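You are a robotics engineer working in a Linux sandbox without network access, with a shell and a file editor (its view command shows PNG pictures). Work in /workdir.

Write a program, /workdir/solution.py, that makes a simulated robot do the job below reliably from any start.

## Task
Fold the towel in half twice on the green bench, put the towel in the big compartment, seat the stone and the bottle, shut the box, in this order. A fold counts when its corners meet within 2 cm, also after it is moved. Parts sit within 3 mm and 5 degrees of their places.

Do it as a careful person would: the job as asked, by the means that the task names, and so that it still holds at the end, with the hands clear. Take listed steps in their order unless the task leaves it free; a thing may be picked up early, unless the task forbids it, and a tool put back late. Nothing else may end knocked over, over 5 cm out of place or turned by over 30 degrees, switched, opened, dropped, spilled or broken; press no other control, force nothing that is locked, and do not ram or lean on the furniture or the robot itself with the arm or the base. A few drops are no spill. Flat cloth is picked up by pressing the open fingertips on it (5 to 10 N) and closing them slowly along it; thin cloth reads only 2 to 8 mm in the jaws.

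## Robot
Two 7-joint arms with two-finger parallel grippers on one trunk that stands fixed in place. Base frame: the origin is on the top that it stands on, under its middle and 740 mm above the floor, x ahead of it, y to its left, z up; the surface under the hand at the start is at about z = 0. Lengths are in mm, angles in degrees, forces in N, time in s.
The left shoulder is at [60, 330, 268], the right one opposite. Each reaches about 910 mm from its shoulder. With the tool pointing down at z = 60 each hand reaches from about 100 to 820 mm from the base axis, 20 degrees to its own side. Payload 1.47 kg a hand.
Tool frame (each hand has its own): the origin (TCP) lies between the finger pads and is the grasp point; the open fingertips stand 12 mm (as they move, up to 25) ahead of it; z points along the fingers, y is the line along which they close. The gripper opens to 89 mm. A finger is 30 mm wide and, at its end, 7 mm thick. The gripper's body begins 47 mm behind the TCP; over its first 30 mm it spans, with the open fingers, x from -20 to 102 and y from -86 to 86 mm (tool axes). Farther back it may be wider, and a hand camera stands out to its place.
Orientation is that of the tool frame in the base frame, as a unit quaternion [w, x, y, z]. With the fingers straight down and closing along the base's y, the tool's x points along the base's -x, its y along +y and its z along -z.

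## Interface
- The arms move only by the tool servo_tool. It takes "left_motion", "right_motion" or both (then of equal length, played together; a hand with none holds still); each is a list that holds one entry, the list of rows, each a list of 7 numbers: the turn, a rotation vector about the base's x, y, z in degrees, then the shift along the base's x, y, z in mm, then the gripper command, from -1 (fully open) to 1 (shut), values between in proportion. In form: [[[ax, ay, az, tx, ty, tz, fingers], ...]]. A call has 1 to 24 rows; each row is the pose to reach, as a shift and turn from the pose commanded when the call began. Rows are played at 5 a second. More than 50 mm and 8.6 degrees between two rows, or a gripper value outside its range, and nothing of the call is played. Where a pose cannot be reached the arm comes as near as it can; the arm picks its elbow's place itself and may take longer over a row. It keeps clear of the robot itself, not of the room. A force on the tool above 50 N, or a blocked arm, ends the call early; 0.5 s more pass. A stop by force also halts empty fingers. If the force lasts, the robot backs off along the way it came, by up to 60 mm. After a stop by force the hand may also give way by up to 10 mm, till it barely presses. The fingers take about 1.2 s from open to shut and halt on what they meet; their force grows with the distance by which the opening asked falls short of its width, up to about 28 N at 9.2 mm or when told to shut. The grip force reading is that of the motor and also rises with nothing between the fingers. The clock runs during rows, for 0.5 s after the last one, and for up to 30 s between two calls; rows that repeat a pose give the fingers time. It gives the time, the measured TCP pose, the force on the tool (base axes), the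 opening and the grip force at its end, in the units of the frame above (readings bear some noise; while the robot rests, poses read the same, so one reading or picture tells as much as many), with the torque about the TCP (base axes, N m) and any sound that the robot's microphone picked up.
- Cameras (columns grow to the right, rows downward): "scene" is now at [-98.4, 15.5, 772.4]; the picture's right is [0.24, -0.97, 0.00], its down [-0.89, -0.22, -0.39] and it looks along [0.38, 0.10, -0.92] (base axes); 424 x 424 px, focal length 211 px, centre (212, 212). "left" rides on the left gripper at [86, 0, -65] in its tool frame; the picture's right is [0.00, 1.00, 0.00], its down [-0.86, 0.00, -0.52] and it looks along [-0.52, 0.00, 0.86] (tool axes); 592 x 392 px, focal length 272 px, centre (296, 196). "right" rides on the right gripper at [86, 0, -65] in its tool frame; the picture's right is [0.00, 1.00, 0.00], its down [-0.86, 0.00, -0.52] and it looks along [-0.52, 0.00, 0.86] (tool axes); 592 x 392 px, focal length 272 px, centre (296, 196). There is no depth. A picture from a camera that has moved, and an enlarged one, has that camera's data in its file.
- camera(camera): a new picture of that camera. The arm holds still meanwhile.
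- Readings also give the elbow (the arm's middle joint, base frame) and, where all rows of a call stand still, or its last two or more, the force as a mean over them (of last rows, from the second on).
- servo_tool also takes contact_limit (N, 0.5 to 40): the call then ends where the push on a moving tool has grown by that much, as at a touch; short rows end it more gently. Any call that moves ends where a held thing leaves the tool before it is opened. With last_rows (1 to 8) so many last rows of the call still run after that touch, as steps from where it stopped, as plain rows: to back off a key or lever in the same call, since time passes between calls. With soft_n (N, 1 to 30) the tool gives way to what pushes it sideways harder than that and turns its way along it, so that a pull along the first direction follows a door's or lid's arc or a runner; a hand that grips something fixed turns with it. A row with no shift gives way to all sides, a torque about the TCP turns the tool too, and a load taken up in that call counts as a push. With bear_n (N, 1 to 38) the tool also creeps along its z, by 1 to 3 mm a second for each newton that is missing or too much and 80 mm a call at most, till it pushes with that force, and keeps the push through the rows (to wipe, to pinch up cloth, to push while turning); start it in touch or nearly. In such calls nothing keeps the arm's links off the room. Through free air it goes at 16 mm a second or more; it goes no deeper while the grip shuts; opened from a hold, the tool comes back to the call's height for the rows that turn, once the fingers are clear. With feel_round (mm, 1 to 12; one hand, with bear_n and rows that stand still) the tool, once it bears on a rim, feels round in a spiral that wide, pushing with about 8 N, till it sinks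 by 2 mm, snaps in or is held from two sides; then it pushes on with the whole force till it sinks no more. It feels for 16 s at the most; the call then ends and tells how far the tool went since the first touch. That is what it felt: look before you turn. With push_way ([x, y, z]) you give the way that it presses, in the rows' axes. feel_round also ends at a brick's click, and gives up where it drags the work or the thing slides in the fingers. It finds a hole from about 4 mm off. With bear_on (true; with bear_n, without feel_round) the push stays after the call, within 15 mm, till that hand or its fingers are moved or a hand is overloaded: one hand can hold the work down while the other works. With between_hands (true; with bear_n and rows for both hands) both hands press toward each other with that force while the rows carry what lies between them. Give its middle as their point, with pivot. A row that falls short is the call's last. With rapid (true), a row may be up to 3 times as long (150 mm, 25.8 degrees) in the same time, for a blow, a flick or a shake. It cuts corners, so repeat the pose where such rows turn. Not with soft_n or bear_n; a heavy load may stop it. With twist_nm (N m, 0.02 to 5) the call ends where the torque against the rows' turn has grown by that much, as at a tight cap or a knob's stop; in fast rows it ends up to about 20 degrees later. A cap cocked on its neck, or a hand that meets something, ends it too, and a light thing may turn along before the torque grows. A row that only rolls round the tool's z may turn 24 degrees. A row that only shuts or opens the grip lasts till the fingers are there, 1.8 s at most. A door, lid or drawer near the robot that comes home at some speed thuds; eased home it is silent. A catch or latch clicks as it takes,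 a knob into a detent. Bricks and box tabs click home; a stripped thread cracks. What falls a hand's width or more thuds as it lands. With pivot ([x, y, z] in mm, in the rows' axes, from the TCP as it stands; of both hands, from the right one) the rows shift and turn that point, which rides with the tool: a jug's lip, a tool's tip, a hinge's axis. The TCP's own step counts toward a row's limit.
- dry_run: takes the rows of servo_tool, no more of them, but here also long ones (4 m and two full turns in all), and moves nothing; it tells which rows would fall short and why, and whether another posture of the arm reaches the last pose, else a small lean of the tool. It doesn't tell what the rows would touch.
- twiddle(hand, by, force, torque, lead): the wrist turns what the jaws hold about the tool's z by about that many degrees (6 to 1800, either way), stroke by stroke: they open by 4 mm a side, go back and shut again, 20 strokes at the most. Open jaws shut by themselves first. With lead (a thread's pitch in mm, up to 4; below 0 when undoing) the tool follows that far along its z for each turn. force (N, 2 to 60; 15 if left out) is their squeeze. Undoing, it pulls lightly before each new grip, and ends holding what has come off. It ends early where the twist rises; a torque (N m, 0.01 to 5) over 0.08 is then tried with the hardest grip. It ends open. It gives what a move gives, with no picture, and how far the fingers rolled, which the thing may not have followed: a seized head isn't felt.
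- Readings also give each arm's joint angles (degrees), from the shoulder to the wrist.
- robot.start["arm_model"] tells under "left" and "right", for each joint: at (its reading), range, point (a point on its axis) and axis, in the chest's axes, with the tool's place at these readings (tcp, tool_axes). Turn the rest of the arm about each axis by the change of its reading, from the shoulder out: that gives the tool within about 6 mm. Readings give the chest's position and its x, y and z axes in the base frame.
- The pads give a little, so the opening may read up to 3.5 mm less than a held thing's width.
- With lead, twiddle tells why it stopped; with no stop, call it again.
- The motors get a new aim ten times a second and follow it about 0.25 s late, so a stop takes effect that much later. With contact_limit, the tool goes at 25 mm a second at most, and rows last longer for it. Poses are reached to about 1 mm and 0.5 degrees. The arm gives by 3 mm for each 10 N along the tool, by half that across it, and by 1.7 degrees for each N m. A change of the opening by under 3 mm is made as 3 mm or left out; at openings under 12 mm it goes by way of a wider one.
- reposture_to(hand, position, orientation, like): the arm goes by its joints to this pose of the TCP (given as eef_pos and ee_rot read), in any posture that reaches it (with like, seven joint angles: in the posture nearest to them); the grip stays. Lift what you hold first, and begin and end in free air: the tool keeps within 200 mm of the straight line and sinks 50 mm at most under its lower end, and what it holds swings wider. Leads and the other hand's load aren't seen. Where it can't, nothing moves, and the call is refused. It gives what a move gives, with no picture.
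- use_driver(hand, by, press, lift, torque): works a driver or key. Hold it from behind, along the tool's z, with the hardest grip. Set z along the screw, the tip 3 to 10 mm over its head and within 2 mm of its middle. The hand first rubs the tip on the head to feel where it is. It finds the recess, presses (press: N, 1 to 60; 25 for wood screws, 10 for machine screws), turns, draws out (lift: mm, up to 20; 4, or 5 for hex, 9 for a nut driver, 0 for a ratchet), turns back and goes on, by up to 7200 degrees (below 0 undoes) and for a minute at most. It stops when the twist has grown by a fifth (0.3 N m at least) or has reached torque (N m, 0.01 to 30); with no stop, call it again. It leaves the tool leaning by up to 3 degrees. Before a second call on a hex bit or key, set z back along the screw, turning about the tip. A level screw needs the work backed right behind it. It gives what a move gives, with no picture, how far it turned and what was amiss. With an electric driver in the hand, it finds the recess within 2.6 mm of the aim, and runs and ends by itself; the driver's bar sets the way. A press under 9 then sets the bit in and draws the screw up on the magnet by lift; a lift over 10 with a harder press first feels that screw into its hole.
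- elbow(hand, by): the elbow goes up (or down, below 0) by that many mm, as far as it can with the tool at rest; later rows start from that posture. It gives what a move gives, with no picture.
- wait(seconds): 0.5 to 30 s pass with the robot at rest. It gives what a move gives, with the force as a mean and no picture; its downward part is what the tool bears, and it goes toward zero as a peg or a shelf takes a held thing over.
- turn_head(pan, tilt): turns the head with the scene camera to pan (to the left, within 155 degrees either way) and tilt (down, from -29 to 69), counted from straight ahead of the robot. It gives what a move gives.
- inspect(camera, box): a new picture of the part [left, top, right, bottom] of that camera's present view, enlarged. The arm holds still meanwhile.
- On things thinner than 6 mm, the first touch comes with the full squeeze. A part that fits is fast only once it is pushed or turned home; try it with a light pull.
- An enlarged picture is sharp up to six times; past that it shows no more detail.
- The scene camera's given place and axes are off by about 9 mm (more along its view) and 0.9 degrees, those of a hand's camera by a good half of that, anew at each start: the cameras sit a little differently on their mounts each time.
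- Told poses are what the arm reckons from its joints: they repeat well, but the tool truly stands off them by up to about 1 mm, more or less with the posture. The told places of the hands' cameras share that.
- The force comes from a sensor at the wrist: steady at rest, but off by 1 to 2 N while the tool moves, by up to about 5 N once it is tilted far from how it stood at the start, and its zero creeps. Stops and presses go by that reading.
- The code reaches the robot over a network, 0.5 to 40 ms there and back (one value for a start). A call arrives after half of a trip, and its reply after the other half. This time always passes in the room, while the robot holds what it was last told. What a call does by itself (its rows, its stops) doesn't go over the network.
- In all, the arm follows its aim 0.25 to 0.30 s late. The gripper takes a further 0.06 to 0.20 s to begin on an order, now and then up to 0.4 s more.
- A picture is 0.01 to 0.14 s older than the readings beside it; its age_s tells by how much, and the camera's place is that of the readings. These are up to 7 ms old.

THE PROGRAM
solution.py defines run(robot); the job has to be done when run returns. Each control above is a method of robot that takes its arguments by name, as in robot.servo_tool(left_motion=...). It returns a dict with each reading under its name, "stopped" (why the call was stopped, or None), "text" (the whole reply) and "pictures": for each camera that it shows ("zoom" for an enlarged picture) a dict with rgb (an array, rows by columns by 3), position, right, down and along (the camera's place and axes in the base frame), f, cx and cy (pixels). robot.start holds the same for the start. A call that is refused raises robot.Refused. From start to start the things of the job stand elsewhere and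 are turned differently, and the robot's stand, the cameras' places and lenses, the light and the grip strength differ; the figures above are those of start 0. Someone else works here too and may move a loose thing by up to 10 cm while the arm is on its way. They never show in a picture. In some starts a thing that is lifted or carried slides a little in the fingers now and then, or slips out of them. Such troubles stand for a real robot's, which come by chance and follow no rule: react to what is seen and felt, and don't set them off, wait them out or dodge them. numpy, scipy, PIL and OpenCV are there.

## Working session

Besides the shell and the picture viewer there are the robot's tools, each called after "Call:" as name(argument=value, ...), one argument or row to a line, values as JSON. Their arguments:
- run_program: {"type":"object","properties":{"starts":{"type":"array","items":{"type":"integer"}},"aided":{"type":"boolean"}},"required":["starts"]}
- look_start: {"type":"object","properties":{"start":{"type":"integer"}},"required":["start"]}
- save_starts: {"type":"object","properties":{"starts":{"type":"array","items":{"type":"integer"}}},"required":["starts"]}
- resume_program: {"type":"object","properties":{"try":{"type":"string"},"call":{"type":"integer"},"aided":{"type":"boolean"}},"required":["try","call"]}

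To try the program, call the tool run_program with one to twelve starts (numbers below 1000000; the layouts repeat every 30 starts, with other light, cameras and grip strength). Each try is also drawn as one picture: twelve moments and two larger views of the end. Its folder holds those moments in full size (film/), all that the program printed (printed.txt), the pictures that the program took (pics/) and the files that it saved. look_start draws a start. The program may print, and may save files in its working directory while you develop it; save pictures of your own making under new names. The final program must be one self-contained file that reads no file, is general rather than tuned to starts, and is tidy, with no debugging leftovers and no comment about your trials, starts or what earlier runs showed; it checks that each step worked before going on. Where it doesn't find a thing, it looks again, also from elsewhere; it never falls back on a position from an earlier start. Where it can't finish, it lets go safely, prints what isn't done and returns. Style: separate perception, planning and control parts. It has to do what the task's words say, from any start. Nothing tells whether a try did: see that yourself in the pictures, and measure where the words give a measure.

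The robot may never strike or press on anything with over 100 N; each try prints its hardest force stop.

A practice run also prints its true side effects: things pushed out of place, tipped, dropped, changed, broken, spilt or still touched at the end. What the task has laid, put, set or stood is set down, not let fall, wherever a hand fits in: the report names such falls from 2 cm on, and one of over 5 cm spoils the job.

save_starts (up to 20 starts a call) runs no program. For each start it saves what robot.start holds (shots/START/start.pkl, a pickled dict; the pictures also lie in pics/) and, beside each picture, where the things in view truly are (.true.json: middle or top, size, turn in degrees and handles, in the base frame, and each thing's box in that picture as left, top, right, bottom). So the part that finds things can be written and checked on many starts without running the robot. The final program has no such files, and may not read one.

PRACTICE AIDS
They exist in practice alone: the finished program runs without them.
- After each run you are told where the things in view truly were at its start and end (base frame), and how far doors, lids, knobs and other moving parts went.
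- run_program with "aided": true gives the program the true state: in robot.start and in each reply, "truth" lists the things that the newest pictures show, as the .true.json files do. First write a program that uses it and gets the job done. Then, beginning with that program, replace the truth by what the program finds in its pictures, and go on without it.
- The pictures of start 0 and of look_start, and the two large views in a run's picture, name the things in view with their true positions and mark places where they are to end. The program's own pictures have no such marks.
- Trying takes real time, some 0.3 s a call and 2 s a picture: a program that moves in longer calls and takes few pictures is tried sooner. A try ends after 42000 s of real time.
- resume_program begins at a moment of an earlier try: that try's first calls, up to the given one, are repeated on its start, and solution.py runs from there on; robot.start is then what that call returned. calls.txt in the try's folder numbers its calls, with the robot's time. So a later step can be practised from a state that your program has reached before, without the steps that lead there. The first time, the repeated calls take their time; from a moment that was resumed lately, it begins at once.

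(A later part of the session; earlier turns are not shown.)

```bash
cd /workdir && cat src/f_route.py src/h_control.py
```

```text
@dataclass
class Room:
    """What the arms have to keep clear of: walls as (point, inward normal), named prisms, refused (hand, joints)."""
    bench: Rect
    walls: list
    prisms: dict
    refused: list = field(default_factory=list)

    def without(self, *names):
        return replace(self, prisms={name: prism for name, prism in self.prisms.items() if name not in names})

    def with_open_box(self):
        """The same room with the four walls of the box in place of its whole body."""
        if "box" not in self.prisms:
            return self
        box = self.prisms["box"]
        length, width = box.size
        sides = [((end * (length - BOX_WALL) / 2, 0), (BOX_WALL, width)) for end in (-1, 1)]
        sides += [((0, end * (width - BOX_WALL) / 2), (length, BOX_WALL)) for end in (-1, 1)]
        walls = {index: Rect(box.outward(middle), box.yaw, size, box.height) for index, (middle, size) in enumerate(sides)}
        return replace(self, prisms={**self.without("box").prisms, **walls})

    def clearance(self, points):
        """How far points on the bench lie from its edge and from all that stands on it."""
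        return np.min([-self.bench.distance(points)] + [prism.distance(points) for prism in [*self.prisms.values(), *FEET]], 0)


def posture_gap(hand, joints, room, other_joints, opening=FULL_OPENING, load=None):
    """Least distance of a travelling arm from everything; `load` has points of a held thing, in tool axes."""
    tool = arm_chain(hand, joints)[2]
    prisms = [*room.prisms.values(), *FEET, disc((0, 0), 2000.0, HULLS["box"][:, 2].max())]
    gaps = [room_gap(hand, joints, room.walls), things_gap(tool, gripper_points(opening), prisms),
            arms_gap({hand: joints, other(hand): other_joints})]
    if load is not None:
        walls = [Rect(point - 500 * normal, heading(normal), (1000, 4000), 2000.0) for point, normal in room.walls]
        gaps.append(things_gap(tool, load, prisms + walls + [disc((-30, 0), 50, 500)]))
        points = tool.point[..., None, :] + load[::2] @ np.swapaxes(tool.axes, -1, -2)
        for arm, posture, last in ((hand, joints, 3), (other(hand), other_joints, 6)):
            distances = norm(points[..., None, :] - arm_spheres(arm, posture)[..., None, SPHERE_JOINTS <= last, :])
            gaps.append((distances - SPHERE_RADII[SPHERE_JOINTS <= last]).min((-1, -2)))
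    return np.min(gaps, axis=0)


def posture_margin(hand, joints, room, opening=FULL_OPENING):
    """How far a posture is from those that the robot cannot or will not take beside the resting other arm."""
    spheres = arm_spheres(hand, joints)[..., WRIST_SPHERES, :]
    margins = [3 * (joint_slack(joints) - 3), reach_slack(joints), room_gap(hand, joints, room.walls) - 13,
               things_gap(arm_chain(hand, joints)[2], gripper_points(opening), FEET[2:4]) - 21,
               arms_gap({hand: joints, other(hand): resting_posture(other(hand))}) - 32, 3 * (joints[..., 5] - 6)]
    for prism in [*room.prisms.values(), disc((0, 0), 2000.0)]:
        gaps = np.maximum(prism.distance(spheres), spheres[..., 2] - prism.height) - SPHERE_RADII[WRIST_SPHERES]
        margins.append(3 * gaps.min(-1))
    margins += [3 * (np.abs(joints - posture).max(-1) - 12) for arm, posture in room.refused if arm == hand]
    return np.nan_to_num(np.min(margins, axis=0), nan=-99.0)


def tucked_posture(hand, swing, radius, height, wrist):
    point = at_height(SHOULDER[hand][:2] + radius * direction(swing), height)
    joints = upright_posture(hand, Pose(point, tool_axes(swing + 180)))
    joints[[0, 6]] = swing, wrist
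    return joints


def leg_is_plain(hand, postures):
    """Whether the tool stays so near its straight line that the arm takes this leg as it is."""
    points = arm_chain(hand, postures)[2].point
    line = points[-1] - points[0]
    along = ((points - points[0]) @ line / max(line @ line, 1.0)).clip(0, 1)[:, None]
    sag = min(points[0, 2], points[-1, 2]) - points[:, 2].min()
    return norm(points - points[0] - along * line).max() < 160.0 and sag < 35.0


def find_route(hand, start, goal, gap_of, room):
    """Postures to pass on the way to `goal` so that `gap_of` stays wide, or None."""
    wanted = min(35.0, gap_of(start) - 3.0, gap_of(goal) - 3.0)
    routes = [[]]
    for parts in ([0.5], [0.0], [1.0], [0.0, 1.0], [0.25, 0.75], [0.0, 0.5, 1.0], [0.0, 0.33, 0.67, 1.0]):
        for radius, height in itertools.product((430, 340, 260, 210), (180, 300, 420)):
            between = [start + (goal - start) * part for part in parts]
            routes.append([tucked_posture(hand, joints[0], radius, height, joints[6]) for joints in between])
    routes = [[start, *route, goal] for route in routes]
    best, best_gap = None, min(8.0, wanted)
    for route in sorted(routes, key=lambda route: (np.abs(np.diff(route, axis=0)).max(1) + 35).sum()):
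        legs = [np.linspace(a, b, int(np.abs(b - a)[:6].max() / 3 + abs(b[6] - a[6]) / 12) + 3)
                for a, b in zip(route, route[1:])]
        gap = gap_of(np.concatenate(legs)).min()
        if gap > best_gap - 1e-6 and all(leg_is_plain(hand, leg) for leg in legs) and all(
                posture_margin(hand, posture, room) > 0 for posture in route[1:-1]):
            best, best_gap = route[1:], gap
            if gap >= wanted:
                break
    return best


def resting_posture(hand):
    side = 1 if hand == "left" else -1
    return tucked_posture(hand, side * 55.0, 320.0, 260.0, 0.0)


# ======================================================================================
# Control
# ======================================================================================

class Arms:
    """Moves the arms and keeps the last readings and the commanded poses."""

    ROWS_PER_CALL = 21

    def __init__(self, robot):
        self.robot = robot
        self.reply = robot.start
        self.aim = {hand: self.pose(hand) for hand in HANDS}
        self.opening = {hand: min(self.width(hand) + 0.1, FULL_OPENING) for hand in HANDS}
        self.refused = []

    def pose(self, hand):
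        w, x, y, z = self.reply[f"{hand}_ee_rot"]
        return Pose(np.array(self.reply[f"{hand}_eef_pos"], float), Rotation.from_quat([x, y, z, w]).as_matrix())

    def joints(self, hand):
        return np.array(self.reply[f"{hand}_joint angles"], float) * JOINT_SIGNS[hand]

    def width(self, hand):
        return float(self.reply[f"{hand}_grip_width"])

    def force(self, hand):
        return np.array(self.reply[f"{hand}_wrist_force"], float)

    def load(self, hand):
        """The force on the tool and the moment about its origin, in N and N mm."""
        return np.array([self.reply[f"{hand}_wrist_force"], self.reply[f"{hand}_moment"]], float) * [[1], [1000]]

    def _rows(self, hand, poses, openings):
        """The rows for these poses; a hand that has fallen behind catches up over several of them."""
        aim, last, rows = self.aim[hand], self.aim[hand], []
        for pose, opening in zip(poses, openings):
            shift, swing = pose.point - last.point, turn_vector(pose.axes @ last.axes.T)
            part = 1 / max(1.0, norm(shift) / 49.0, norm(swing) / 8.5)
            last = Pose(last.point + part * shift, turn_matrix(part * swing) @ last.axes)
            rows.append([*turn_vector(last.axes @ aim.axes.T), *(last.point - aim.point), np.clip(1 - 2 * opening / FULL_OPENING, -1, 1)])
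        return [np.array(rows).tolist()]

    def play(self, paths, openings=None, lenient=False, **options):
        """Plays a list of poses for each given hand. Returns whether a touch that was asked for ended it.

        With `lenient` the hands go on when something leaves their fingers or they fall a little short of a pose.
        """
        count = max(len(path) for path in paths.values())
        paths = {hand: list(path) + [path[-1]] * (count - len(path)) for hand, path in paths.items()}
        grips = {hand: np.broadcast_to((openings or self.opening)[hand], count) for hand in paths}
        first = 0
        while first < count:
            part = slice(first, min(first + self.ROWS_PER_CALL, count))
            motions = {f"{hand}_motion": self._rows(hand, paths[hand][part], grips[hand][part]) for hand in paths}
            try:
                self.reply = self.robot.servo_tool(**motions, **options)
            except self.robot.Refused as refusal:
                raise Trouble(f"a move was refused: {refusal}")
            stopped = self.reply["stopped"] or ""
            hitch = re.search(r"row (\d+).*left the tool", stopped) if stopped else re.search(r"out of reach.*?row (\d+)", self.reply["text"])
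            first = min(first + max(int(hitch[1]), 1), part.stop) if hitch else part.stop
            for hand in paths:
                self.opening[hand] = float(grips[hand][first - 1])
                lost = stopped or hitch or "bear_n" in options or "soft_n" in options
                self.aim[hand] = self.pose(hand) if lost else paths[hand][first - 1]
            if "as much as was asked" in stopped or "feel_round" in options:
                return True
            near = all(norm(self.pose(hand).point - paths[hand][first - 1].point) < (80 if stopped else 30) for hand in paths)
            if (stopped or hitch) and not (lenient and hitch and near):
                raise Trouble(stopped or "out of reach")
        return False

    def move(self, goals, step=45.0, settle=0, **options):
        """Takes the given hands on straight ways to their goals, all arriving together."""
        count = max(len(straight(self.aim[hand], goal, step)) for hand, goal in goals.items())
        return self.play({hand: straight(self.aim[hand], goal, count=count) + [goal] * settle
                          for hand, goal in goals.items()}, **options)

    def shift(self, hand, shift, **options):
        return self.move({hand: self.aim[hand].shifted(shift)}, **options)

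    def settle(self, hand, goal):
        """Moves to `goal` and takes up what the arm falls short of it."""
        self.move({hand: goal}, settle=1)
        pose = self.pose(hand)
        self.move({hand: Pose(2 * goal.point - pose.point, goal.axes @ pose.axes.T @ goal.axes)}, settle=1)

    def grip(self, openings, rows=1):
        ramps = {hand: np.linspace(self.opening[hand], opening, rows + 1)[1:] for hand, opening in openings.items()}
        self.play({hand: [self.aim[hand]] * rows for hand in openings}, ramps, lenient=True)

    def open(self, hand):
        if self.opening[hand] < FULL_OPENING - 0.5:
            self.grip({hand: FULL_OPENING})

    def reposture(self, hand, joints):
        pose = arm_chain(hand, joints)[2]
        x, y, z, w = Rotation.from_matrix(pose.axes).as_quat()
        try:
            self.reply = self.robot.reposture_to(hand=hand, position=pose.point.tolist(), orientation=[w, x, y, z],
                                                 like=(joints * JOINT_SIGNS[hand]).tolist())
        except self.robot.Refused as refusal:
            self.refused.append((hand, joints))
            raise Trouble(f"a posture was refused: {refusal}")
        arrived = norm(self.pose(hand).point - pose.point) < 4.0
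        self.aim[hand] = pose if arrived else self.pose(hand)
        if self.reply["stopped"] or not arrived:
            raise Trouble(self.reply["stopped"] or "the arm did not reach its posture")

    def wait(self, seconds):
        self.reply = self.robot.wait(seconds=seconds)


class Eyes:
    """Takes the pictures and learns how the cameras sit on their mounts."""

    def __init__(self, arms):
        self.arms = arms
        self.mounts = {name: [] for name in (*HANDS, "scene")}
        self.last = {}

    def _view(self, name, picture):
        mount = np.median(self.mounts[name], axis=0) if self.mounts[name] else np.zeros(6)
        return View(picture, mount, self.last[name].bench_tint if name in self.last else None)

    def look(self, name):
        view = self._view(name, self.arms.robot.camera(camera=name)["pictures"][name])
        if name in HANDS and self.arms.width(name) > FULL_OPENING - 1 and len(self.mounts[name]) < 7:
            mount = hand_camera_mount(view, self.arms.pose(name), self.arms.width(name))
            if mount is not None:
                self.mounts[name].append(mount)
                view = view.mounted(np.median(self.mounts[name], axis=0))
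        self.last[name] = view
        return view

    def enlarge(self, name, points):
        """A new picture of that part of a camera's last view in which these points lie."""
        whole = self.last[name]
        pixels, size = whole.project(points), np.array(whole.rgb.shape[1::-1])
        sides = size * min((np.ptp(pixels, axis=0) / size).max(), 1.0)
        first = ((pixels.min(0) + pixels.max(0) - sides) / 2).clip(0, size - sides)
        box = [int(value) for value in (*first, *(first + sides))]
        return self._view(name, self.arms.robot.inspect(camera=name, box=box)["pictures"]["zoom"])


class Workplace:
    """Keeps what is known about the bench and takes the hands safely about it."""

    def __init__(self, robot):
        self.arms = Arms(robot)
        self.eyes = Eyes(self.arms)
        self.bench = self.wall = self.towel = None
        self.things = {}

    @property
    def room(self):
        prisms = {name: thing.prism for name, thing in self.things.items()}
        if self.towel is not None:
            prisms["towel"] = self.towel.prism
        point, normal = self.wall
        return Room(self.bench, [(point + normal * (20.0 if self.eyes.mounts["scene"] else 50.0), normal)], prisms,
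                    self.arms.refused)

    def go(self, hand, joints, load=None):
        arms = self.arms
        room = self.room.without(load.name) if load else self.room
        points = arms.pose(hand).inward(load.skin) if load else None

        def gap_of(postures):
            return posture_gap(hand, postures, room, arms.joints(other(hand)), arms.width(hand), points)

        if np.abs(joints - arms.joints(hand)).max() > 1.0:
            route = find_route(hand, arms.joints(hand), joints, gap_of, room)
            if route is None:
                arms.refused.append((hand, joints))
                raise Trouble(f"no clear way for the {hand} arm")
            for posture in route:
                arms.reposture(hand, posture)

    def travel(self, hand, pose, load=None):
        joints = upright_posture(hand, pose)
        if joint_slack(joints) < 0:
            raise Trouble(f"the {hand} arm cannot take that pose")
        self.go(hand, joints, load)

    def rise(self, *hands):
        """Takes the hands up from the bench, round whatever part of the robot is over them."""
        for _ in range(3):
            low = {hand: self.arms.aim[hand].at(125.0) for hand in hands if self.arms.aim[hand].point[2] < 115.0}
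            try:
                return low and self.arms.move(low)
            except Trouble:
                for hand in low:
                    self._give_way(hand)

    def rest(self, *hands):
        """Takes the hands out of the way; where one is in the other's way, it parts them first."""
        self.rise(*hands)
        order = sorted(hands, key=lambda hand: norm(self.arms.aim[hand].point - SHOULDER[hand]))
        for tries_left in range(5, -1, -1):
            try:
                for hand in order:
                    self.go(hand, resting_posture(hand))
                return
            except Trouble:
                self.arms.refused[:] = [(arm, joints) for arm, joints in self.arms.refused if (joints != resting_posture(arm)).any()]
                if not tries_left:
                    raise
                self._give_way(hand)
                order = [other(hand), hand]

    def _give_way(self, hand):
        """Rights a hand and shifts it a little, the way that gives its arm the most room."""
        arms, aim = self.arms, self.arms.aim[hand]
        axes = turn_matrix(35 * np.cross(UP, aim.axes[:, 2])) @ aim.axes
        goals = [Pose(aim.point + 40 * unit(way), axes) for way in itertools.product((-1, 0, 1), (-1, 0, 1), (0, 1))]
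        postures = np.array([follow(hand, arms.joints(hand), [goal])[0] for goal in goals])
        margins = np.minimum(arm_margin(hand, postures, self.room.without("towel").with_open_box(), arms.width(hand)),
                             arms_gap({hand: postures, other(hand): arms.joints(other(hand))}) - 33)
        with contextlib.suppress(Trouble):
            arms.move({hand: goals[margins.argmax()]}, step=15.0, lenient=True)

    def _aim_camera(self, target, distance, avoid=None):
        """Points a hand's camera at a target from well away from the point `avoid`. Returns the hand, or None."""
        for hand in sorted(HANDS * 2, key=lambda hand: abs(norm(target - SHOULDER[hand]) - 480)):
            joints = looking_posture(hand, target, distance, self.room, self.arms.joints(hand), avoid)
            if joints is not None:
                self.rest(other(hand))
                self.rise(hand)
                with contextlib.suppress(Trouble):
                    self.go(hand, joints)
                    self.arms.open(hand)
                    return hand
        self.rest(*HANDS)
        return None

    def look_at(self, target, distance=340.0, avoid=None):
        hand = self._aim_camera(target, distance, avoid)
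        return self.eyes.look(hand) if hand else self.eyes.enlarge("scene", target + drum(200, 0, 40))

    def scan(self, points, distance):
        """Three enlarged pictures of some points from a row of places, and then one of all that is round them."""
        arms, target = self.arms, (points.min(0) + points.max(0)) / 2
        hand = self._aim_camera(target, distance) or self._aim_camera(target, 400.0)
        if hand is None:
            raise Trouble("no hand gets a look at the towel")
        whole, start = self.eyes.look(hand), arms.aim[hand]
        shifts = np.linspace(-0.38, 0.38, 11)[:, None] * distance * start.axes[:, 1]
        ends = []
        for way in (shifts[5::-1], shifts[5:]):
            postures = follow(hand, arms.joints(hand), [start.shifted(shift) for shift in way])
            gaps = posture_gap(hand, postures, self.room, arms.joints(other(hand)))
            ends.append(way[np.cumprod(np.minimum(posture_margin(hand, postures, self.room), gaps - 10)[1:] > 0).sum()])
        views = []
        for shift in np.linspace(*ends, 3)[[0, 2, 1]]:
            arms.move({hand: start.shifted(shift)}, settle=2, lenient=True)
            views.append(self.eyes.enlarge(hand, points - shift))
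        return views + [whole]

    def _note(self, views, names):
        """Notes where the views show the named things."""
        found = [find_thing(view, name, self.bench) for view in views for name in names]
        for thing, _ in sorted(found, key=lambda match: -match[1]):
            if thing and thing.name not in self.things and all(
                    known.prism.distance(thing.centre) > 0 for known in self.things.values()):
                self.things[thing.name] = turn_insert_ahead(views, thing) if thing.name == "box" else thing

    def search(self, names, looks):
        """Looks for things anew: with the head, then with the hands wherever the bare bench has not been seen."""
        for name in names:
            self.things.pop(name, None)
        self.rest(*HANDS)
        views = overview = [self.eyes.enlarge("scene", at_height(self.bench.outward((along, 0.0)), 0.0) + drum(330, 0, 40))
                            for along in (-290.0, 0.0, 290.0)]
        unseen = replace(self.bench, size=np.subtract(self.bench.size, 60)).lattice(20)
        for looks_left in range(looks, -1, -1):
            self._note(views, [name for name in names if name not in self.things])
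            for view in views:
                points = at_height(unseen, 0.0)
                unseen = unseen[(view.sample(view.material("bench"), view.project(points)) < 0.5) | (view.pixel_size(points) > 2.4)]
            hidden = unseen[self.room.without("towel").clearance(unseen) > 12]
            if set(names) <= set(self.things) or not len(hidden) or not looks_left:
                break
            near = norm(hidden[:, None] - hidden) < 130
            spot = hidden[near[near.sum(1).argmax()]].mean(0)
            views = [self.look_at(at_height(spot, 0.0))]
            unseen = unseen[norm(unseen - spot) > 110]
        return overview

    def measure(self, name):
        """Looks at a thing from near by; searches the bench, the box and the lid if it is not where it was."""
        if name not in self.things or not self._look_round(self.things[name]):
            last = self.things.get(name)
            self.search([name], 10)
            guesses = [self.things[name]] if name in self.things else []
            guesses += [Thing(name, standing(prism.centre, last.yaw if last else 0.0))
                        for prism in self.room.without(name, "stone", "bottle").prisms.values()]
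            if not any(self._look_round(guess) for guess in guesses):
                raise Trouble(f"the {name} was not found")
        return self.things[name]

    def _look_round(self, guess):
        """Looks for a thing near a guess, from two sides if need be. Returns whether it is found."""
        name, target = guess.name, at_height(guess.centre, 20.0)
        distance = 340.0 if name in ("box", "lid") else 270.0
        views = []
        for _ in range(2):
            views.append(self.look_at(target, distance, views[0].pose.point if views else None))
            if self.recognise(views[-1], guess):
                return True
        thing = name != "box" and locate_roughly(views, name, guess.centre, guess.yaw)
        if thing:
            self.things[name] = thing
        return bool(thing)

    def recognise(self, view, guess):
        """Notes where a view shows a thing lying on the bare bench near a guess. Returns whether it does."""
        name = guess.name
        thing, support = fit_thing([view], name, (*guess.centre, guess.yaw), standing if guess.upright else lying)
        if support < 0.6 or not looks_right(view, thing):
            thing, _ = find_thing(view, name, disc(guess.centre, 250.0))
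        others = self.room.without(name, "towel", "stone", "bottle").prisms.values() if name != "box" else ()
        if thing is None or any(prism.distance(thing.prism.lattice(20)).min() < -6 for prism in others):
            return False
        self.things[name] = turn_insert_ahead([view], thing) if name == "box" else thing
        return True

    def find_towel(self, near=None):
        """Looks at the towel till nearly all of its outline has been seen against the bench, and then scans it."""
        if near is None:
            self.rest(*HANDS)
            near = Towel([self.eyes.look("scene")], self.bench).prism.centre
        views = []
        for _ in range(3):
            views.append(self.look_at(at_height(near, 0.0), 500.0, views[-1].pose.point if views else None))
            self.towel = Towel(views, self.bench)
            if (~self.towel.free).sum() < 60:
                break
            near = (self.towel.prism.centre + self.towel.outline[~self.towel.free].mean(0)) / 2
        self._note(views, [name for name in SEATS if name not in self.things])
        rim = self.towel.outline + 25 * unit(self.towel.outline - self.towel.prism.centre)
        distance = np.clip(1.15 * norm(np.array(self.towel.prism.size)), 360.0, 500.0)
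        self.towel = Towel(self.scan(at_height(rim, 5.0), distance) + views * (len(views) > 1), self.bench)
        return self.towel

    def _learn_mount(self, hand):
        """Shows a hand's camera its open fingers before one background after another."""
        self.arms.open(hand)
        for wrist in (0.0, 100.0, -100.0, 50.0, -50.0):
            if len(self.eyes.mounts[hand]) < 3:
                self.go(hand, np.r_[resting_posture(hand)[:6], wrist])
                self.eyes.look(hand)
        self.rest(hand)

    def survey(self):
        self.arms.reply = self.arms.robot.turn_head(pan=0.0, tilt=62.0)
        self.bench, self.wall = find_bench(self.eyes.look("scene"))
        self.rest(*HANDS)
        for hand in HANDS:
            self._learn_mount(hand)
        self.arms.reply = self.arms.robot.turn_head(pan=float(self.bench.centre[1] / 15), tilt=62.0)
        self.bench, self.wall = find_bench(self.eyes.look("scene"))
        overview = self.search(["box", "lid"], 5)
        self.eyes.mounts["scene"] = [scene_camera_mount(overview, [self.measure("lid"), self.measure("box")])]
        self.eyes.last["scene"] = self.eyes.last["scene"].mounted(self.eyes.mounts["scene"][0])
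        self.bench, self.wall = find_bench(self.eyes.last["scene"])
        self.search(["stone", "bottle"], 5)
```

```bash
cd /workdir && cat src/g_strokes.py
```

```text
# ======================================================================================
# Planning: handling the towel
#
# Every step with the towel is a stroke. To spread, halve or stow it, the jaws bite an edge,
# lift the towel till it hangs, take it to a station and lay it down there. The second fold,
# the flip, is made where the towel lies. A shift slides it over the bench under pressed
# fingertips. The frame of a bite faces from the edge into the cloth. A jaw's state is its
# frame, then its height and its tilt.
# ======================================================================================

BITE_DEPTH, CORNER_ROOM, LEAST_SPAN = 15.0, 70.0, 88.0
FULL_SPAN = TOWEL_SIDE - 2 * CORNER_ROOM
HALF_SIDE = TOWEL_SIDE / 2
SPANS = (LEAST_SPAN, FULL_SPAN)
BERTH = {"stone": 50.0, "bottle": 80.0, "lid": 12.0}
TILTS = (0.0, 20.0, -20.0, 40.0, -40.0)


@dataclass(frozen=True)
class Jaw:
    """A hand at the towel's edge, with its camera to the left (side 1) or right (-1) and its wrist leaning that way."""
    hand: str
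    side: int
    lean: float = 0.0

    def pose(self, state, opening=3.0):
        axes = tool_axes(state[..., 2] - 90 * self.side, -self.lean, self.side * state[..., 4])
        tips = at_height(state[..., :2], state[..., 3] + 15 * np.sin(np.radians(abs(self.lean))))
        return Pose(tips - tip_length(opening) * axes[..., 2], axes)


@dataclass(frozen=True)
class Rub:
    """How the fingertips go from a `first` to a `last` opening while they press on the cloth.

    The jaw goes ahead by the part `drift` of that change, and its rear finger stands lower by `heel`.
    `trim` is a tilt that makes up for how the hand is off level.
    """
    first: float
    last: float
    drift: float
    heel: float
    force: float
    trim: float = 0.0

    @property
    def openings(self):
        return np.r_[[self.first] * 3, np.linspace(self.first, self.last, 11), self.last]

    def state(self, frames, opening, height=4.0):
        tilt = self.trim + np.degrees(np.arctan2(self.heel, max(opening + 7, 15)))
        return np.array([(*frame, height, tilt) for frame in placed(frames, self.drift * abs(opening - self.first))])


BITES = {"spread": Rub(42.0, 0.0, 0.2, 1.2, 8.0), "halve": Rub(46.0, 0.0, 0.2, 1.2, 8.0),
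         "flip": Rub(55.0, 0.0, 0.35, 2.0, 8.0), "stow": Rub(70.0, 0.0, 0.35, 3.0, 8.0), "shift": Rub(88.0, 88.0, 0.0, 0.0, 8.0)}
WIPE, PAT = Rub(14.0, 88.0, 0.5, 6.0, 4.0), Rub(0.0, 0.0, 0.0, 0.0, 3.0)


@dataclass(frozen=True)
class Stroke:
    """`kind` is "spread", "halve", "flip", "stow" or "shift"; the jaws hold at `offsets` to the left of the station.

    A spread that goes `to_and_fro` first drags the towel the other way, which opens edges that are tucked under.
    """
    kind: str
    offsets: tuple
    width: float
    length: float = TOWEL_SIDE
    to_and_fro: bool = False

    @property
    def span(self):
        return self.offsets[0] - self.offsets[-1]

    @property
    def side(self):
        return 1 if sum(self.offsets) >= 0 else -1

    @property
    def way(self):
        """(along, height) of the jaws at the station, and for a flip their tilt."""
        if self.kind == "spread":
            top = 360.0 - 0.3 * self.span
            drag = (10.0, 295.0), (200.0, 140.0), (self.length - 10, 100.0)
            return *drag * self.to_and_fro, (self.length, top), (self.length - 215.0, 115.0), (0.0, 7.0)
        if self.kind == "halve":
            return (-25.0, 285.0), (215.0, 115.0), (110.0, 85.0), (31.0, 7.0)
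        if self.kind == "flip":
            angles = np.linspace(0, np.pi, 21)
            return tuple(zip(34 + (self.length - 69) * (1 - np.cos(angles)) / 2, 8 + 4 * angles + 100 * np.sin(angles) ** 1.4,
                             np.interp(angles, (1.25, 2.35), (0.0, -35.0))))
        return (55.0, 280.0), (65.0, 200.0), (20.0, 150.0), (-40.0, 80.0), (-60.0, 16.0)

    @property
    def release(self):
        """How wide the jaws open and how far they go back meanwhile, so that a finger on the cloth stays in place."""
        return {"flip": (50.0, 0.0), "stow": (30.0, 0.0)}.get(self.kind, (58.0, 29.0))

    @property
    def sheet(self):
        """The part of the bench that the cloth sweeps, in the station's frame."""
        first, last = (-25.0, self.length - 10) if self.kind == "spread" else (-25.0, 185.0)
        return Rect(np.array([(first + last) / 2, 0.0]), 0.0, (last - first, self.width))

    @property
    def stances(self):
        """The ways to put the hands on the bites, which are listed from left to right."""
        if not self.span:
            return [(Jaw(hand, side),) for hand in HANDS for side in (1, -1)]
        if self.span < FULL_SPAN:
            ways = [(1, 12.0, -1, 12.0), (1, 0.0, -1, 24.0), (1, 24.0, -1, 0.0)]
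        else:
            ways = [(1, 0.0, -1, 0.0), (1, 0.0, -1, 16.0), (1, 16.0, -1, 0.0), (1, 7.0, 1, 0.0), (-1, 0.0, -1, 7.0)]
        return [(Jaw(hands[0], *way[:2]), Jaw(hands[1], *way[2:])) for hands in (HANDS, HANDS[::-1]) for way in ways]

    def state(self, station, along, height, tilt=0.0):
        return np.array([(*placed(station, along, offset), height, tilt) for offset in self.offsets])

    def middle(self, station):
        """Where the middle of the towel comes to lie."""
        if self.kind == "flip":
            return placed(station, 0.75 * self.length, *self.offsets)[:2]
        return placed(station, 0.0 if self.kind == "stow" else self.sheet.centre[0])[:2]

    def tips(self, station):
        """Frames at which the towel's free corners come to lie, facing into the cloth."""
        if self.kind == "spread":
            return [placed(station, self.length + 30 - 0.3 * self.span, 0.75 * end * self.span, -135 * end) for end in (1, -1)]
        if self.kind == "halve":
            return [placed(station, 0.0, end * HALF_SIDE, -45 * end) for end in (1, -1)]
        return [placed(station, self.length, 0.0, 135 * self.side) if self.kind == "flip" else placed(station, -102.0)]

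    def next_holds(self, frames):
        """The holds that the towel may offer once this stroke has laid it at these stations."""
        if self.kind == "halve":
            return [flipping_hold(placed(frames, 0.0, end * HALF_SIDE, -90 * end), end) for end in (1, -1)]
        if self.kind != "spread":
            return [stowing_hold(*self.tips(frames))] if self.kind == "flip" else []
        if not self.span:
            return [Hold(spreading(LEAST_SPAN, end), [placed(placed(frames, 230, end * 40, -110 * end), 0, across) for across in (44, -44)])
                    for end in (1, -1)]
        edges = [placed(frames, self.length - 50, 0.0, 180), placed(frames, 130, self.side * (self.width / 2 - BITE_DEPTH), -90 * self.side)]
        return [Hold(HALVE, [placed(edge, 0.0, offset) for offset in HALVE.offsets]) for edge in edges]


@dataclass
class Hold:
    """The frames of the bites for a stroke, a cost for how little it promises and, for a flip, its station."""
    stroke: Stroke
    bites: list
    cost: float = 0.0
    station: np.ndarray = None

    def moved(self, origin, goals):
        return replace(self, bites=[moved(bite, origin, goals) for bite in self.bites],
                       station=None if self.station is None else moved(self.station, origin, goals))


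def spreading(span, end, length=325.0, to_and_fro=False):
    """The stroke that lays the towel out from jaws `span` apart, with a corner by the left (end 1) or the right one."""
    width = min(TOWEL_SIDE, span + 150.0)
    outer = min(width / 2 - CORNER_ROOM, span) if span < FULL_SPAN else span / 2
    return Stroke("spread", tuple(sorted({end * outer, end * (outer - span)}, reverse=True)), width, length, to_and_fro)


HALVE = Stroke("halve", (FULL_SPAN / 2, -FULL_SPAN / 2), TOWEL_SIDE)
STOW, SHIFT = Stroke("stow", (0.0,), HALF_SIDE), Stroke("shift", (0.0,), TOWEL_SIDE)


def flipping_hold(station, side, length=TOWEL_SIDE):
    """`station` faces from one pair of tips of the halved towel to the other, with the cloth on its left (side 1) or right."""
    offset = side * HALF_SIDE / 2
    return Hold(Stroke("flip", (offset,), HALF_SIDE, length), [placed(station, BITE_DEPTH, offset)], station=station)


def stowing_hold(tips):
    """`tips` faces from the four tips of the folded towel to its middle."""
    return Hold(STOW, [placed(tips, 21.0)])


def plucking_holds(points, cost=0.0):
    """Holds on the top layer alone, by which the towel falls open however it is folded."""
    return [Hold(spreading(0.0, 1), [np.r_[point, facing]], cost) for point in points for facing in range(0, 360, 45)]


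def unfolding_holds(towel, likely_tips):
    """The holds that bring a rumpled towel nearer to hanging flat from both ends of one edge. A stroke costs about 40."""
    def bite(index):
        return placed(np.r_[towel.at(index), towel.inward(index)], BITE_DEPTH)

    def pair(first, second):
        left, right = bite(min(first, second)), bite(max(first, second))
        facing = heading(left_of(right[:2] - left[:2]))
        return [np.r_[frame[:2], facing + np.clip(wrap(frame[2] - facing), -35, 35)] for frame in (left, right)]

    def hem(index):
        """How likely the outline is an edge of the cloth's own there."""
        return towel.thinness(bite(index)) * (0.3 + 0.7 * towel.free.take(index, mode="wrap"))

    def tip(corner):
        """How likely a corner is one of the cloth's own."""
        thin = max(towel.thinness(placed(np.r_[corner.point, corner.inward], depth)) for depth in (26.0, 45.0))
        expected = any(norm(corner.point - tips[:2]) < 80 for tips in likely_tips)
        return 1 - (1 - np.sqrt(corner.merit) * (0.15 + 0.85 * thin)) * (0.7 if expected else 1.0)

    corners, room = sorted(towel.corners, key=tip)[-5:], int(CORNER_ROOM)
    holds = [Hold(spreading(0.0, 1), [bite(index)], 150 - 25 * hem(index)) for index in range(0, len(towel.outline), 30)]
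    holds += plucking_holds([point for point in towel.prism.lattice(40) if towel.depth_inside(point) > 25], 190.0)
    for corner, way in itertools.product(corners, (1, -1)):
        first, run = corner.index + way * room, towel.smooth_run(corner.index, way)
        holds.append(Hold(spreading(0.0, 1), [bite(first)], 150 - 25 * (tip(corner) + hem(first))))
        for span in SPANS:
            steps = [step for step in range(int(span), int(span) + 60, 4) if span <= norm((bite(first + way * step) - bite(first))[:2]) < span + 25]
            for second in [first + way * step for step in steps[:1] + steps[1:][-1:]]:
                beyond = np.clip(abs(second - corner.index) + 20 - run, 0, 60)
                hope = hem(first) * hem(second) * (0.5 + 0.5 * tip(corner)) * (1 - beyond / 200)
                cost = 135 - 10 * (tip(corner) + hem(first) + hem(second)) - hope * (33 + 0.16 * span)
                holds.append(Hold(spreading(span, way), pair(first, second), cost))
    for start, end in itertools.permutations(corners, 2):
        chord, arc = end.point - start.point, (end.index - start.index) % len(towel.outline)
        skews = np.abs(wrap(np.array([start.inward - 45, end.inward - 135]) - heading(chord)))
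        if 200 < norm(chord) < TOWEL_SIDE + 12 and arc < 400 and skews.max() < 35:
            first, second = start.index + room, start.index + arc - room
            whole = np.mean([hem(start.index + step) for step in range(25, arc - 20, 25)]) / (1 + ((arc - TOWEL_SIDE) / 20) ** 4)
            hope = max(np.sqrt(tip(start) * tip(end) * hem(first) * hem(second)), whole)
            holds.append(Hold(HALVE, pair(first, second), 120 * (1 - hope) + 0.1 * (TOWEL_SIDE - norm(chord)) + 0.2 * skews.sum()))
    return holds


def folded_holds(towel, stroke, station):
    """The next holds on a towel that a stroke has folded at a station; none if its outline is not that of the fold."""
    middle = np.r_[towel.prism.centre, station[2] + wrap(towel.prism.yaw - station[2], 90.0)]
    size = np.ptp(np.percentile(towel.seen_from(middle), (8, 92), axis=0), axis=0)
    excess = size - (HALF_SIDE, stroke.width)
    note("folded?", excess, towel.area / size.prod())
    if (excess > 22).any() or (excess < -22).any() or not 0.9 < towel.area / size.prod() < 1.06:
        return []
    if stroke.kind == "flip":
        return [stowing_hold(towel.square_corner(placed(middle, size[0] / 2, -stroke.side * size[1] / 2, 135 * stroke.side)))]
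    tips = {end: towel.square_corner(placed(middle, -size[0] / 2, end * size[1] / 2, -45 * end))[:2] for end in (1, -1)}
    holds = [flipping_hold(np.r_[tips[end], heading(tips[-end] - tips[end])], end, norm(tips[1] - tips[-1])) for end in tips]
    return [replace(hold, bites=[placed(bite, towel.edge_ahead(bite, 15.0) + BITE_DEPTH) for bite in hold.bites]) for hold in holds]


def arm_margin(hand, joints, room, opening):
    """How far a working arm is from its limits and from the room."""
    tool = arm_chain(hand, joints)[2]
    prisms = [prism for prism in (*room.prisms.values(), *FEET[:2], *FEET[4:]) if (tool.point[..., 2] < prism.height + 100).any()]
    points = gripper_points(opening)
    from_shoulder = (norm(arm_spheres(hand, joints) - SHOULDER[other(hand)]) - SPHERE_RADII).min(-1)
    return np.min([3 * (joint_slack(joints) - 3), reach_slack(joints) - 3, room_gap(hand, joints, room.walls) - 13,
                   3 * things_gap(tool, points, prisms), things_gap(tool, points, FEET[2:4]) - 21,
                   np.nan_to_num(from_shoulder - 148), 2 * np.nan_to_num(80 - np.abs(joints[..., 4]))], axis=0)


def pair_margin(joints):
    """How far the working arms are from each other, or the one from the resting other."""
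    gap = arms_gap({**{hand: resting_posture(hand) for hand in HANDS}, **joints})
    return 5 * (gap - 4) if len(joints) == 2 else 2 * (gap - 33)


def poise(stance, frames, height, tilts, room, opening=3.0):
    """Tilts each jaw at its frames so as to give its arm most room. Returns the states, the margins and the windings.

    A winding counts the full turns by which a wrist differs from its jaw's facing; it cannot change on the way.
    """
    frames = np.array(frames)
    states = np.concatenate([frames, np.broadcast_to([height, 0.0], frames.shape[:2] + (2,))], -1)
    joints, margins = np.full(frames.shape[:2] + (7,), np.nan), np.full(frames.shape[:2], -99.0)
    for (index, jaw), tilt in itertools.product(enumerate(stance), tilts):
        tight = np.flatnonzero((margins[index] < 25) & (margins[:index] > 0).all(0))
        trial = upright_posture(jaw.hand, jaw.pose(np.c_[states[index, tight, :4], np.full(len(tight), tilt)], opening))
        tight, trial = tight[np.isfinite(trial[:, 0])], trial[np.isfinite(trial[:, 0])]
        margin = arm_margin(jaw.hand, trial, room, opening)
        better = margin > margins[index, tight] + 4
        states[index, tight[better], 4] = tilt
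        joints[index, tight[better]], margins[index, tight[better]] = trial[better], margin[better]
    margin = np.minimum(margins.min(0), pair_margin({jaw.hand: postures for jaw, postures in zip(stance, joints)}))
< truncated lines 282-318 >
... """The least margin of the arms as they follow the jaws through these states."""
    rows = glide(states, 45.0)
    postures = {jaw.hand: follow(jaw.hand, joints[jaw.hand], jaw.pose(rows[:, index], opening)) for index, jaw in enumerate(stance)}
    return min([pair_margin(postures).min()] + [arm_margin(hand, postures[hand], room, opening).min() for hand in postures])


def postures_at(stance, state):
    return {jaw.hand: upright_posture(jaw.hand, jaw.pose(own)) for jaw, own in zip(stance, state)}


@dataclass
class Course:
    """A planned stroke: the jaws' states from the bite till they hang at the station, and from there till they let go."""
    stroke: Stroke
    stance: tuple
    station: np.ndarray
    carry: list
    lay: list
    cost: float

    def sweeps(self, towel, points):
        """How far points lie from the part of the bench that the towel and the jaws pass over."""
        spots = [towel.outline]
        spots += [jaw.pose(state).outward(gripper_points(56.0))[:36, :2] for jaw, state in zip(self.stance, self.carry[0])]
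        if self.stroke.kind == "flip":
            spots.append(self.stance[0].pose(self.lay[-1][0]).outward(gripper_points(FULL_OPENING))[:42, :2])
        elif self.stroke is SHIFT:
            spots += [moved(at_height(point, 0.0), self.carry[0][0, :3], glide(self.carry + self.lay, 40.0)[:, 0, :3])[:, :2]
                      for point in towel.outline[::20]]
        elif self.stroke.kind in ("spread", "halve"):
            spots += [self.carry[-2][:, :2].mean(0) + 0.3 * self.stroke.width * direction(np.arange(0, 360, 45)),
                      np.array([placed(self.station, *corner)[:2] for corner in self.stroke.sheet.corners()])]
        hull = cv2.convexHull(np.concatenate(spots).astype(np.float32))[:, 0]
        normals = -left_of(unit(np.roll(hull, -1, 0) - hull))
        return (points @ normals.T - (hull * normals).sum(1)).max(-1)


class StrokePlanner:
    """Finds for a hold the hands and the station from which the later strokes can be made too."""

    SHIFTING, IN_THE_WAY = 16.0, {"stone": 5.0, "bottle": 5.0, "lid": 8.0}

    def __init__(self, room, box):
        room = room.without("towel", *SEATS)
        self.box, self.room = box, room.with_open_box()
        self.grid = Grid(room.bench.centre, np.ptp(room.bench.corners(), axis=0) / 2 + 60, 8.0)
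        self.clearance = room.clearance(self.grid.points)
        self.frames, self.stations = {}, {}

    @staticmethod
    def _sheets(stroke, frames):
        return np.stack([placed(frames, *point)[..., :2] for point in stroke.sheet.lattice(50)], -2)

    def _free_frames(self, stroke):
        """The stations at which the cloth has room, how much, and the cost of the strokes that would follow."""
        if stroke is STOW:
            centre = self.box.pose.outward(at_height(COMPARTMENT.centre, 0.0))
            return np.array([(*centre[:2], self.box.yaw + turned) for turned in range(45, 360, 90)]), np.full(4, 99.0), np.zeros(4)
        frames = np.array(list(itertools.product(range(0, 680, 22), range(-506, 507, 22), range(0, 360, 15))), float)
        middles = placed(frames, stroke.sheet.centre[0])[:, :2]
        frames = frames[np.max([norm(middles - SHOULDER[hand][:2]) for hand in HANDS], axis=0) < 760]
        margins = self.grid.read(self.clearance, self._sheets(stroke, frames), -99.0).min(1)
        free = np.flatnonzero(margins > 0)
        free = free[np.linspace(0, len(free) - 1, min(len(free), 2500)).astype(int)]
        onward = np.array([self._costs(hold) for hold in stroke.next_holds(frames[free])])
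        onward = np.minimum(onward - onward.min(initial=999.0), 2 * self.SHIFTING)
        return frames[free], margins[free], onward.min(0) if stroke is HALVE else onward.mean(0)

    def _workable(self, stroke, stance):
        """The stations at which a stance can make a stroke, their costs and the hands' difference in winding."""
        if stroke not in self.frames:
            self.frames[stroke] = self._free_frames(stroke)
        if (stroke, stance) not in self.stations:
            (frames, margins, onward), first = self.frames[stroke], None
            for key in ((stroke.way[-1][0] - stroke.release[1], 45.0), *stroke.way[::-1]):
                _, margin, winding = self._poise_at(stroke, stance, frames, key)
                first = winding if first is None else first
                keep = (margin > 0) & (winding == first).all(0)
                frames, margins, onward, first = frames[keep], np.minimum(margins, margin)[keep], onward[keep], first[:, keep]
            self.stations[stroke, stance] = frames, tightness(margins) + onward, first[0] - first[-1]
        return self.stations[stroke, stance]

    def _poise_at(self, stroke, stance, frames, key):
        along, height = key
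        tilts, opening = (TILTS, 3.0) if height > 50 else (TILTS[:3 if stroke.kind == "spread" else 1], 30.0)
        return poise(stance, [placed(frames, along, offset) for offset in stroke.offsets], height, tilts, self.room, opening)

    def _passing(self, stance, keys):
        """What it costs a hand to pass one (frames, height, tilt, opening) after another."""
        _, margins, turns = zip(*(poise(stance, [frames], height, [tilt], self.room, opening) for frames, height, tilt, opening in keys))
        return tightness(np.min(margins, axis=0) * (np.ptp(turns, axis=0)[0] == 0))

    def _taking(self, hold, stance):
        """For holds with arrays of frames: the jaws' first states, and what it costs a stance to make the stroke."""
        stroke = hold.stroke
        bitten, margin, winding = poise(stance, hold.bites, 0.0, TILTS[:1], self.room, BITES[stroke.kind].first + 6)
        if stroke.kind == "flip":
            keys = [(BITE_DEPTH, 0.0, 0.0, 60.0), (stroke.length - 25, 0.0, 0.0, 70.0)] + [(*key, 30.0) for key in stroke.way[10::5]]
            return [bitten], self._passing(stance, [(placed(hold.station, along, *stroke.offsets), *rest) for along, *rest in keys])
        inward, height = stroke.way[0][1] * np.array((0.3, 0.95) if stroke is STOW else (0.12, 0.6))
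        lifted, good = bitten.copy(), margin > 0
        ahead = inward * np.mean([direction(frames[good, 2]) for frames in hold.bites], axis=0)
        lifted[:, good], high, high_winding = poise(stance, [frames[good] + at_height(ahead, 0.0) for frames in hold.bites], height, TILTS, self.room)
        margin[good] = np.where((high_winding == winding[:, good]).all(0), np.minimum(margin[good], high), 0.0)
        _, costs, twists = self._workable(stroke, stance)
        laying = np.array([costs[twists == twist].min(initial=np.inf) for twist in (0, 1, 2, -2, -1)])[(winding[0] - winding[-1]).clip(-2, 2)]
        return [bitten, lifted], tightness(margin) + sum(jaw.lean ** 2 for jaw in stance) / 80 + laying

    def _costs(self, hold):
        """For holds with arrays of frames: the cost of the stroke in the best stance, and after a flip that of stowing."""
        costs = np.min([self._taking(hold, stance)[1] for stance in hold.stroke.stances], axis=0)
        if hold.stroke.kind == "flip":
            costs += np.minimum(self._costs(*hold.stroke.next_holds(hold.station)), 3 * self.SHIFTING)
        return costs

    def onward(self, stroke, stance, carry, joints, span, loose, dread=1.0):
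        """The best course for jaws that start from these postures, pass the states `carry` and then keep a span, or None.

        `dread` weighs the cost of having loose things in the way.
        """
        frames, costs, twists = self._workable(stroke, stance)
        winding, sheets = windings(stance, carry[0], [joints[jaw.hand] for jaw in stance]), self._sheets(stroke, frames)
        costs = np.where(twists == winding[0] - winding[-1], costs + norm(frames[:, :2] - carry[0][0, :2]) / 150, np.inf)
        for name, prism in loose.items():
            costs += dread * self.IN_THE_WAY[name] * (prism.distance(sheets).min(-1, initial=999) < BERTH[name])
        for _ in range(12):
            if not np.isfinite(costs).any():
                break
            best = costs.argmin()
            keys = [self._poise_at(stroke, stance, frames[best:best + 1], key) for key in stroke.way]
            unwind = 360.0 * (keys[0][2][0, 0] - winding[0])
            lay = [widened(states[:, 0] + [0, 0, unwind, 0, 0], span) for states, _, _ in keys]
            middle = glide([carry[-1], lay[0]], 10.0)
            middle = middle[len(middle) // 2]
            middle[:, 3] = lay[0][:, 3]
            leaving = np.c_[placed(lay[-1], -stroke.release[1]), lay[-1][:, 3:] + [60.0, 0]]
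            for pull in (0.0, 0.3, 0.6):
                via = middle + np.r_[pull * ((420.0, 0.0) - middle[:, :2].mean(0)), 0, 0, 0]
                if way_margin(stance, joints, [*carry, via, *lay, leaving], self.room) > 0:
                    return Course(stroke, stance, frames[best] + [0, 0, unwind], [*carry, via, lay[0]], lay[1:], costs[best])
            costs[(norm(frames[:, :2] - frames[best, :2]) < 40) & (np.abs(wrap(frames[:, 2] - frames[best, 2])) < 20)] = np.inf
        return None

    def _course(self, hold, stance, carry, loose):
        joints = postures_at(stance, carry[0])
        if hold.stroke.kind != "flip":
            return self.onward(hold.stroke, stance, carry, joints, hold.stroke.span, loose)
        states = carry + [hold.stroke.state(hold.station, *key) for key in hold.stroke.way]
        if way_margin(stance, joints, states[::3] + states[-1:], self.room) > 0:
            return Course(hold.stroke, stance, hold.station, states[:17], states[17:], 0.0)
        return None

    def _shifts(self, hold, towel):
        """Courses that slide the towel to where a hold can be taken with room to spare."""
        middle = np.mean(hold.bites, axis=0)
        start = placed(middle, 45.0, 0.0, 90.0) if hold.stroke.kind in ("spread", "halve") else np.r_[towel.prism.centre, middle[2]]
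        steps = np.array(list(itertools.product(range(-360, 361, 30), range(-360, 361, 30), range(-180, 181, 18))), float)
        rim = at_height(towel.outline[::30], 0.0)
        first, midway, last = (-np.min([self.grid.read(self.clearance, moved(point, start, start + part * steps), -99.0) for point in rim], axis=0)
                               for part in (0.0, 0.5, 1.0))
        allowed = 30.0 if hold.stroke.kind in ("spread", "halve") else -5.0
        keep = (midway < np.maximum(1.5 * allowed, first + 5)) & (last < allowed)
        steps, costs = steps[keep], (norm(steps[:, :2]) / 40 + np.abs(steps[:, 2]) / 12 + 0.2 * (midway.clip(0) + (last + 10).clip(0)))[keep]
        for slip in ((0, 0, 0), (18, 18, 12), (-18, -18, 12), (18, -18, -12), (-18, 18, -12)):
            costs = costs + self._costs(hold.moved(start, start + steps + slip)).clip(max=90.0 if any(slip) else np.inf) / 5
            keep = np.argsort(costs)[:min(np.isfinite(costs).sum(), 600)]
            steps, costs = steps[keep], costs[keep]
        for stance, turned in itertools.product(SHIFT.stances, (0.0, 45.0, -45.0)) if len(steps) else ():
            totals = costs + abs(turned) / 10 + self._passing(stance, [(start + part * steps + [0, 0, turned], 0.0, 0.0, FULL_OPENING) for part in (0, 0.5, 1)])
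            states = [np.r_[start + part * steps[totals.argmin()] + [0, 0, turned], 0.0, 0.0][None] for part in (0, 1)]
            if np.isfinite(totals.min()) and way_margin(stance, postures_at(stance, states[0]), states, self.room, FULL_OPENING) > 0:
                yield Course(SHIFT, stance, states[1][0, :3], states[:1], states[1:], hold.cost + totals.min())

    def courses(self, holds, towel, loose, shifts_made):
        """Courses for these holds or towards them, the most promising first. `loose` has the things that can be put aside."""
        options = []
        for stroke in {hold.stroke for hold in holds}:
            group = [hold for hold in holds if hold.stroke == stroke]
            joined = Hold(stroke, list(np.swapaxes([hold.bites for hold in group], 0, 1)), station=np.array([hold.station for hold in group]))
            takings = [self._taking(joined, stance) for stance in stroke.stances]
            later = np.nan_to_num(self._costs(joined)) - np.nan_to_num(np.min([costs for _, costs in takings], axis=0))
            for stance, (carry, costs) in zip(stroke.stances, takings):
                options += [(group[index].cost + costs[index] + later[index], group[index], stance, [states[:, index] for states in carry])
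                            for index in np.flatnonzero(np.isfinite(costs))]
        shifting = self.SHIFTING * (1 + shifts_made)
        options += [(hold.cost + shifting + 15, hold, None, None) for hold in sorted(holds, key=lambda hold: hold.cost)[:4]]
        while options:
            options.sort(key=lambda option: -option[0])
            cost, hold, stance, carry = options.pop()
            if hold is None:
                yield carry
            elif stance is None:
                options += [(course.cost + shifting, None, None, course) for course in self._shifts(hold, towel)]
            elif course := self._course(hold, stance, carry, loose):
                yield replace(course, cost=cost)


def plan_approach(course, room):
    """Postures just over the bites, as (hand, joints) in the order in which the hands can go there, or None."""
    over, opening = course.carry[0] + [0, 0, 0, 85.0, 0], BITES[course.stroke.kind].first
    span = norm(over[0, :2] - over[-1, :2])
    for apart, order in itertools.product((0, 50, 100, 160), itertools.permutations(range(len(over)))):
        postures, approach = {hand: resting_posture(hand) for hand in HANDS}, []
        for index in order:
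            hand, state = course.stance[index].hand, widened(over, span + apart * len(approach))[index]
            joints = upright_posture(hand, course.stance[index].pose(state))
            refused = any(arm == hand and np.abs(joints - posture).max() < 2 for arm, posture in room.refused)
            if refused or arm_margin(hand, joints, room, opening) <= 0 or arms_gap({**postures, hand: joints}) < 33 or not find_route(
                    hand, postures[hand], joints, lambda trial: posture_gap(hand, trial, room, postures[other(hand)], opening), room):
                break
            postures[hand] = joints
            approach.append((hand, joints))
        else:
            return approach
    return None


def plan_parking(thing, course, towel, room):
    """A carry that takes a thing out of a course's way, and as far as can be out of the reach that the hands share."""
    def cost_of(points):
        shared = np.max([norm(points - SHOULDER[hand][:2]) for hand in HANDS], axis=0).min(1)
        return 0.3 * (850 - shared).clip(0) + 3 * (BERTH[thing.name] + 25 - course.sweeps(towel, points).min(1)).clip(0)

    carries = (plan_carry(thing, goals, costs, room) for goals, costs in free_poses(thing, room, cost_of))
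    return next((carry for carry in carries if carry), None)
```

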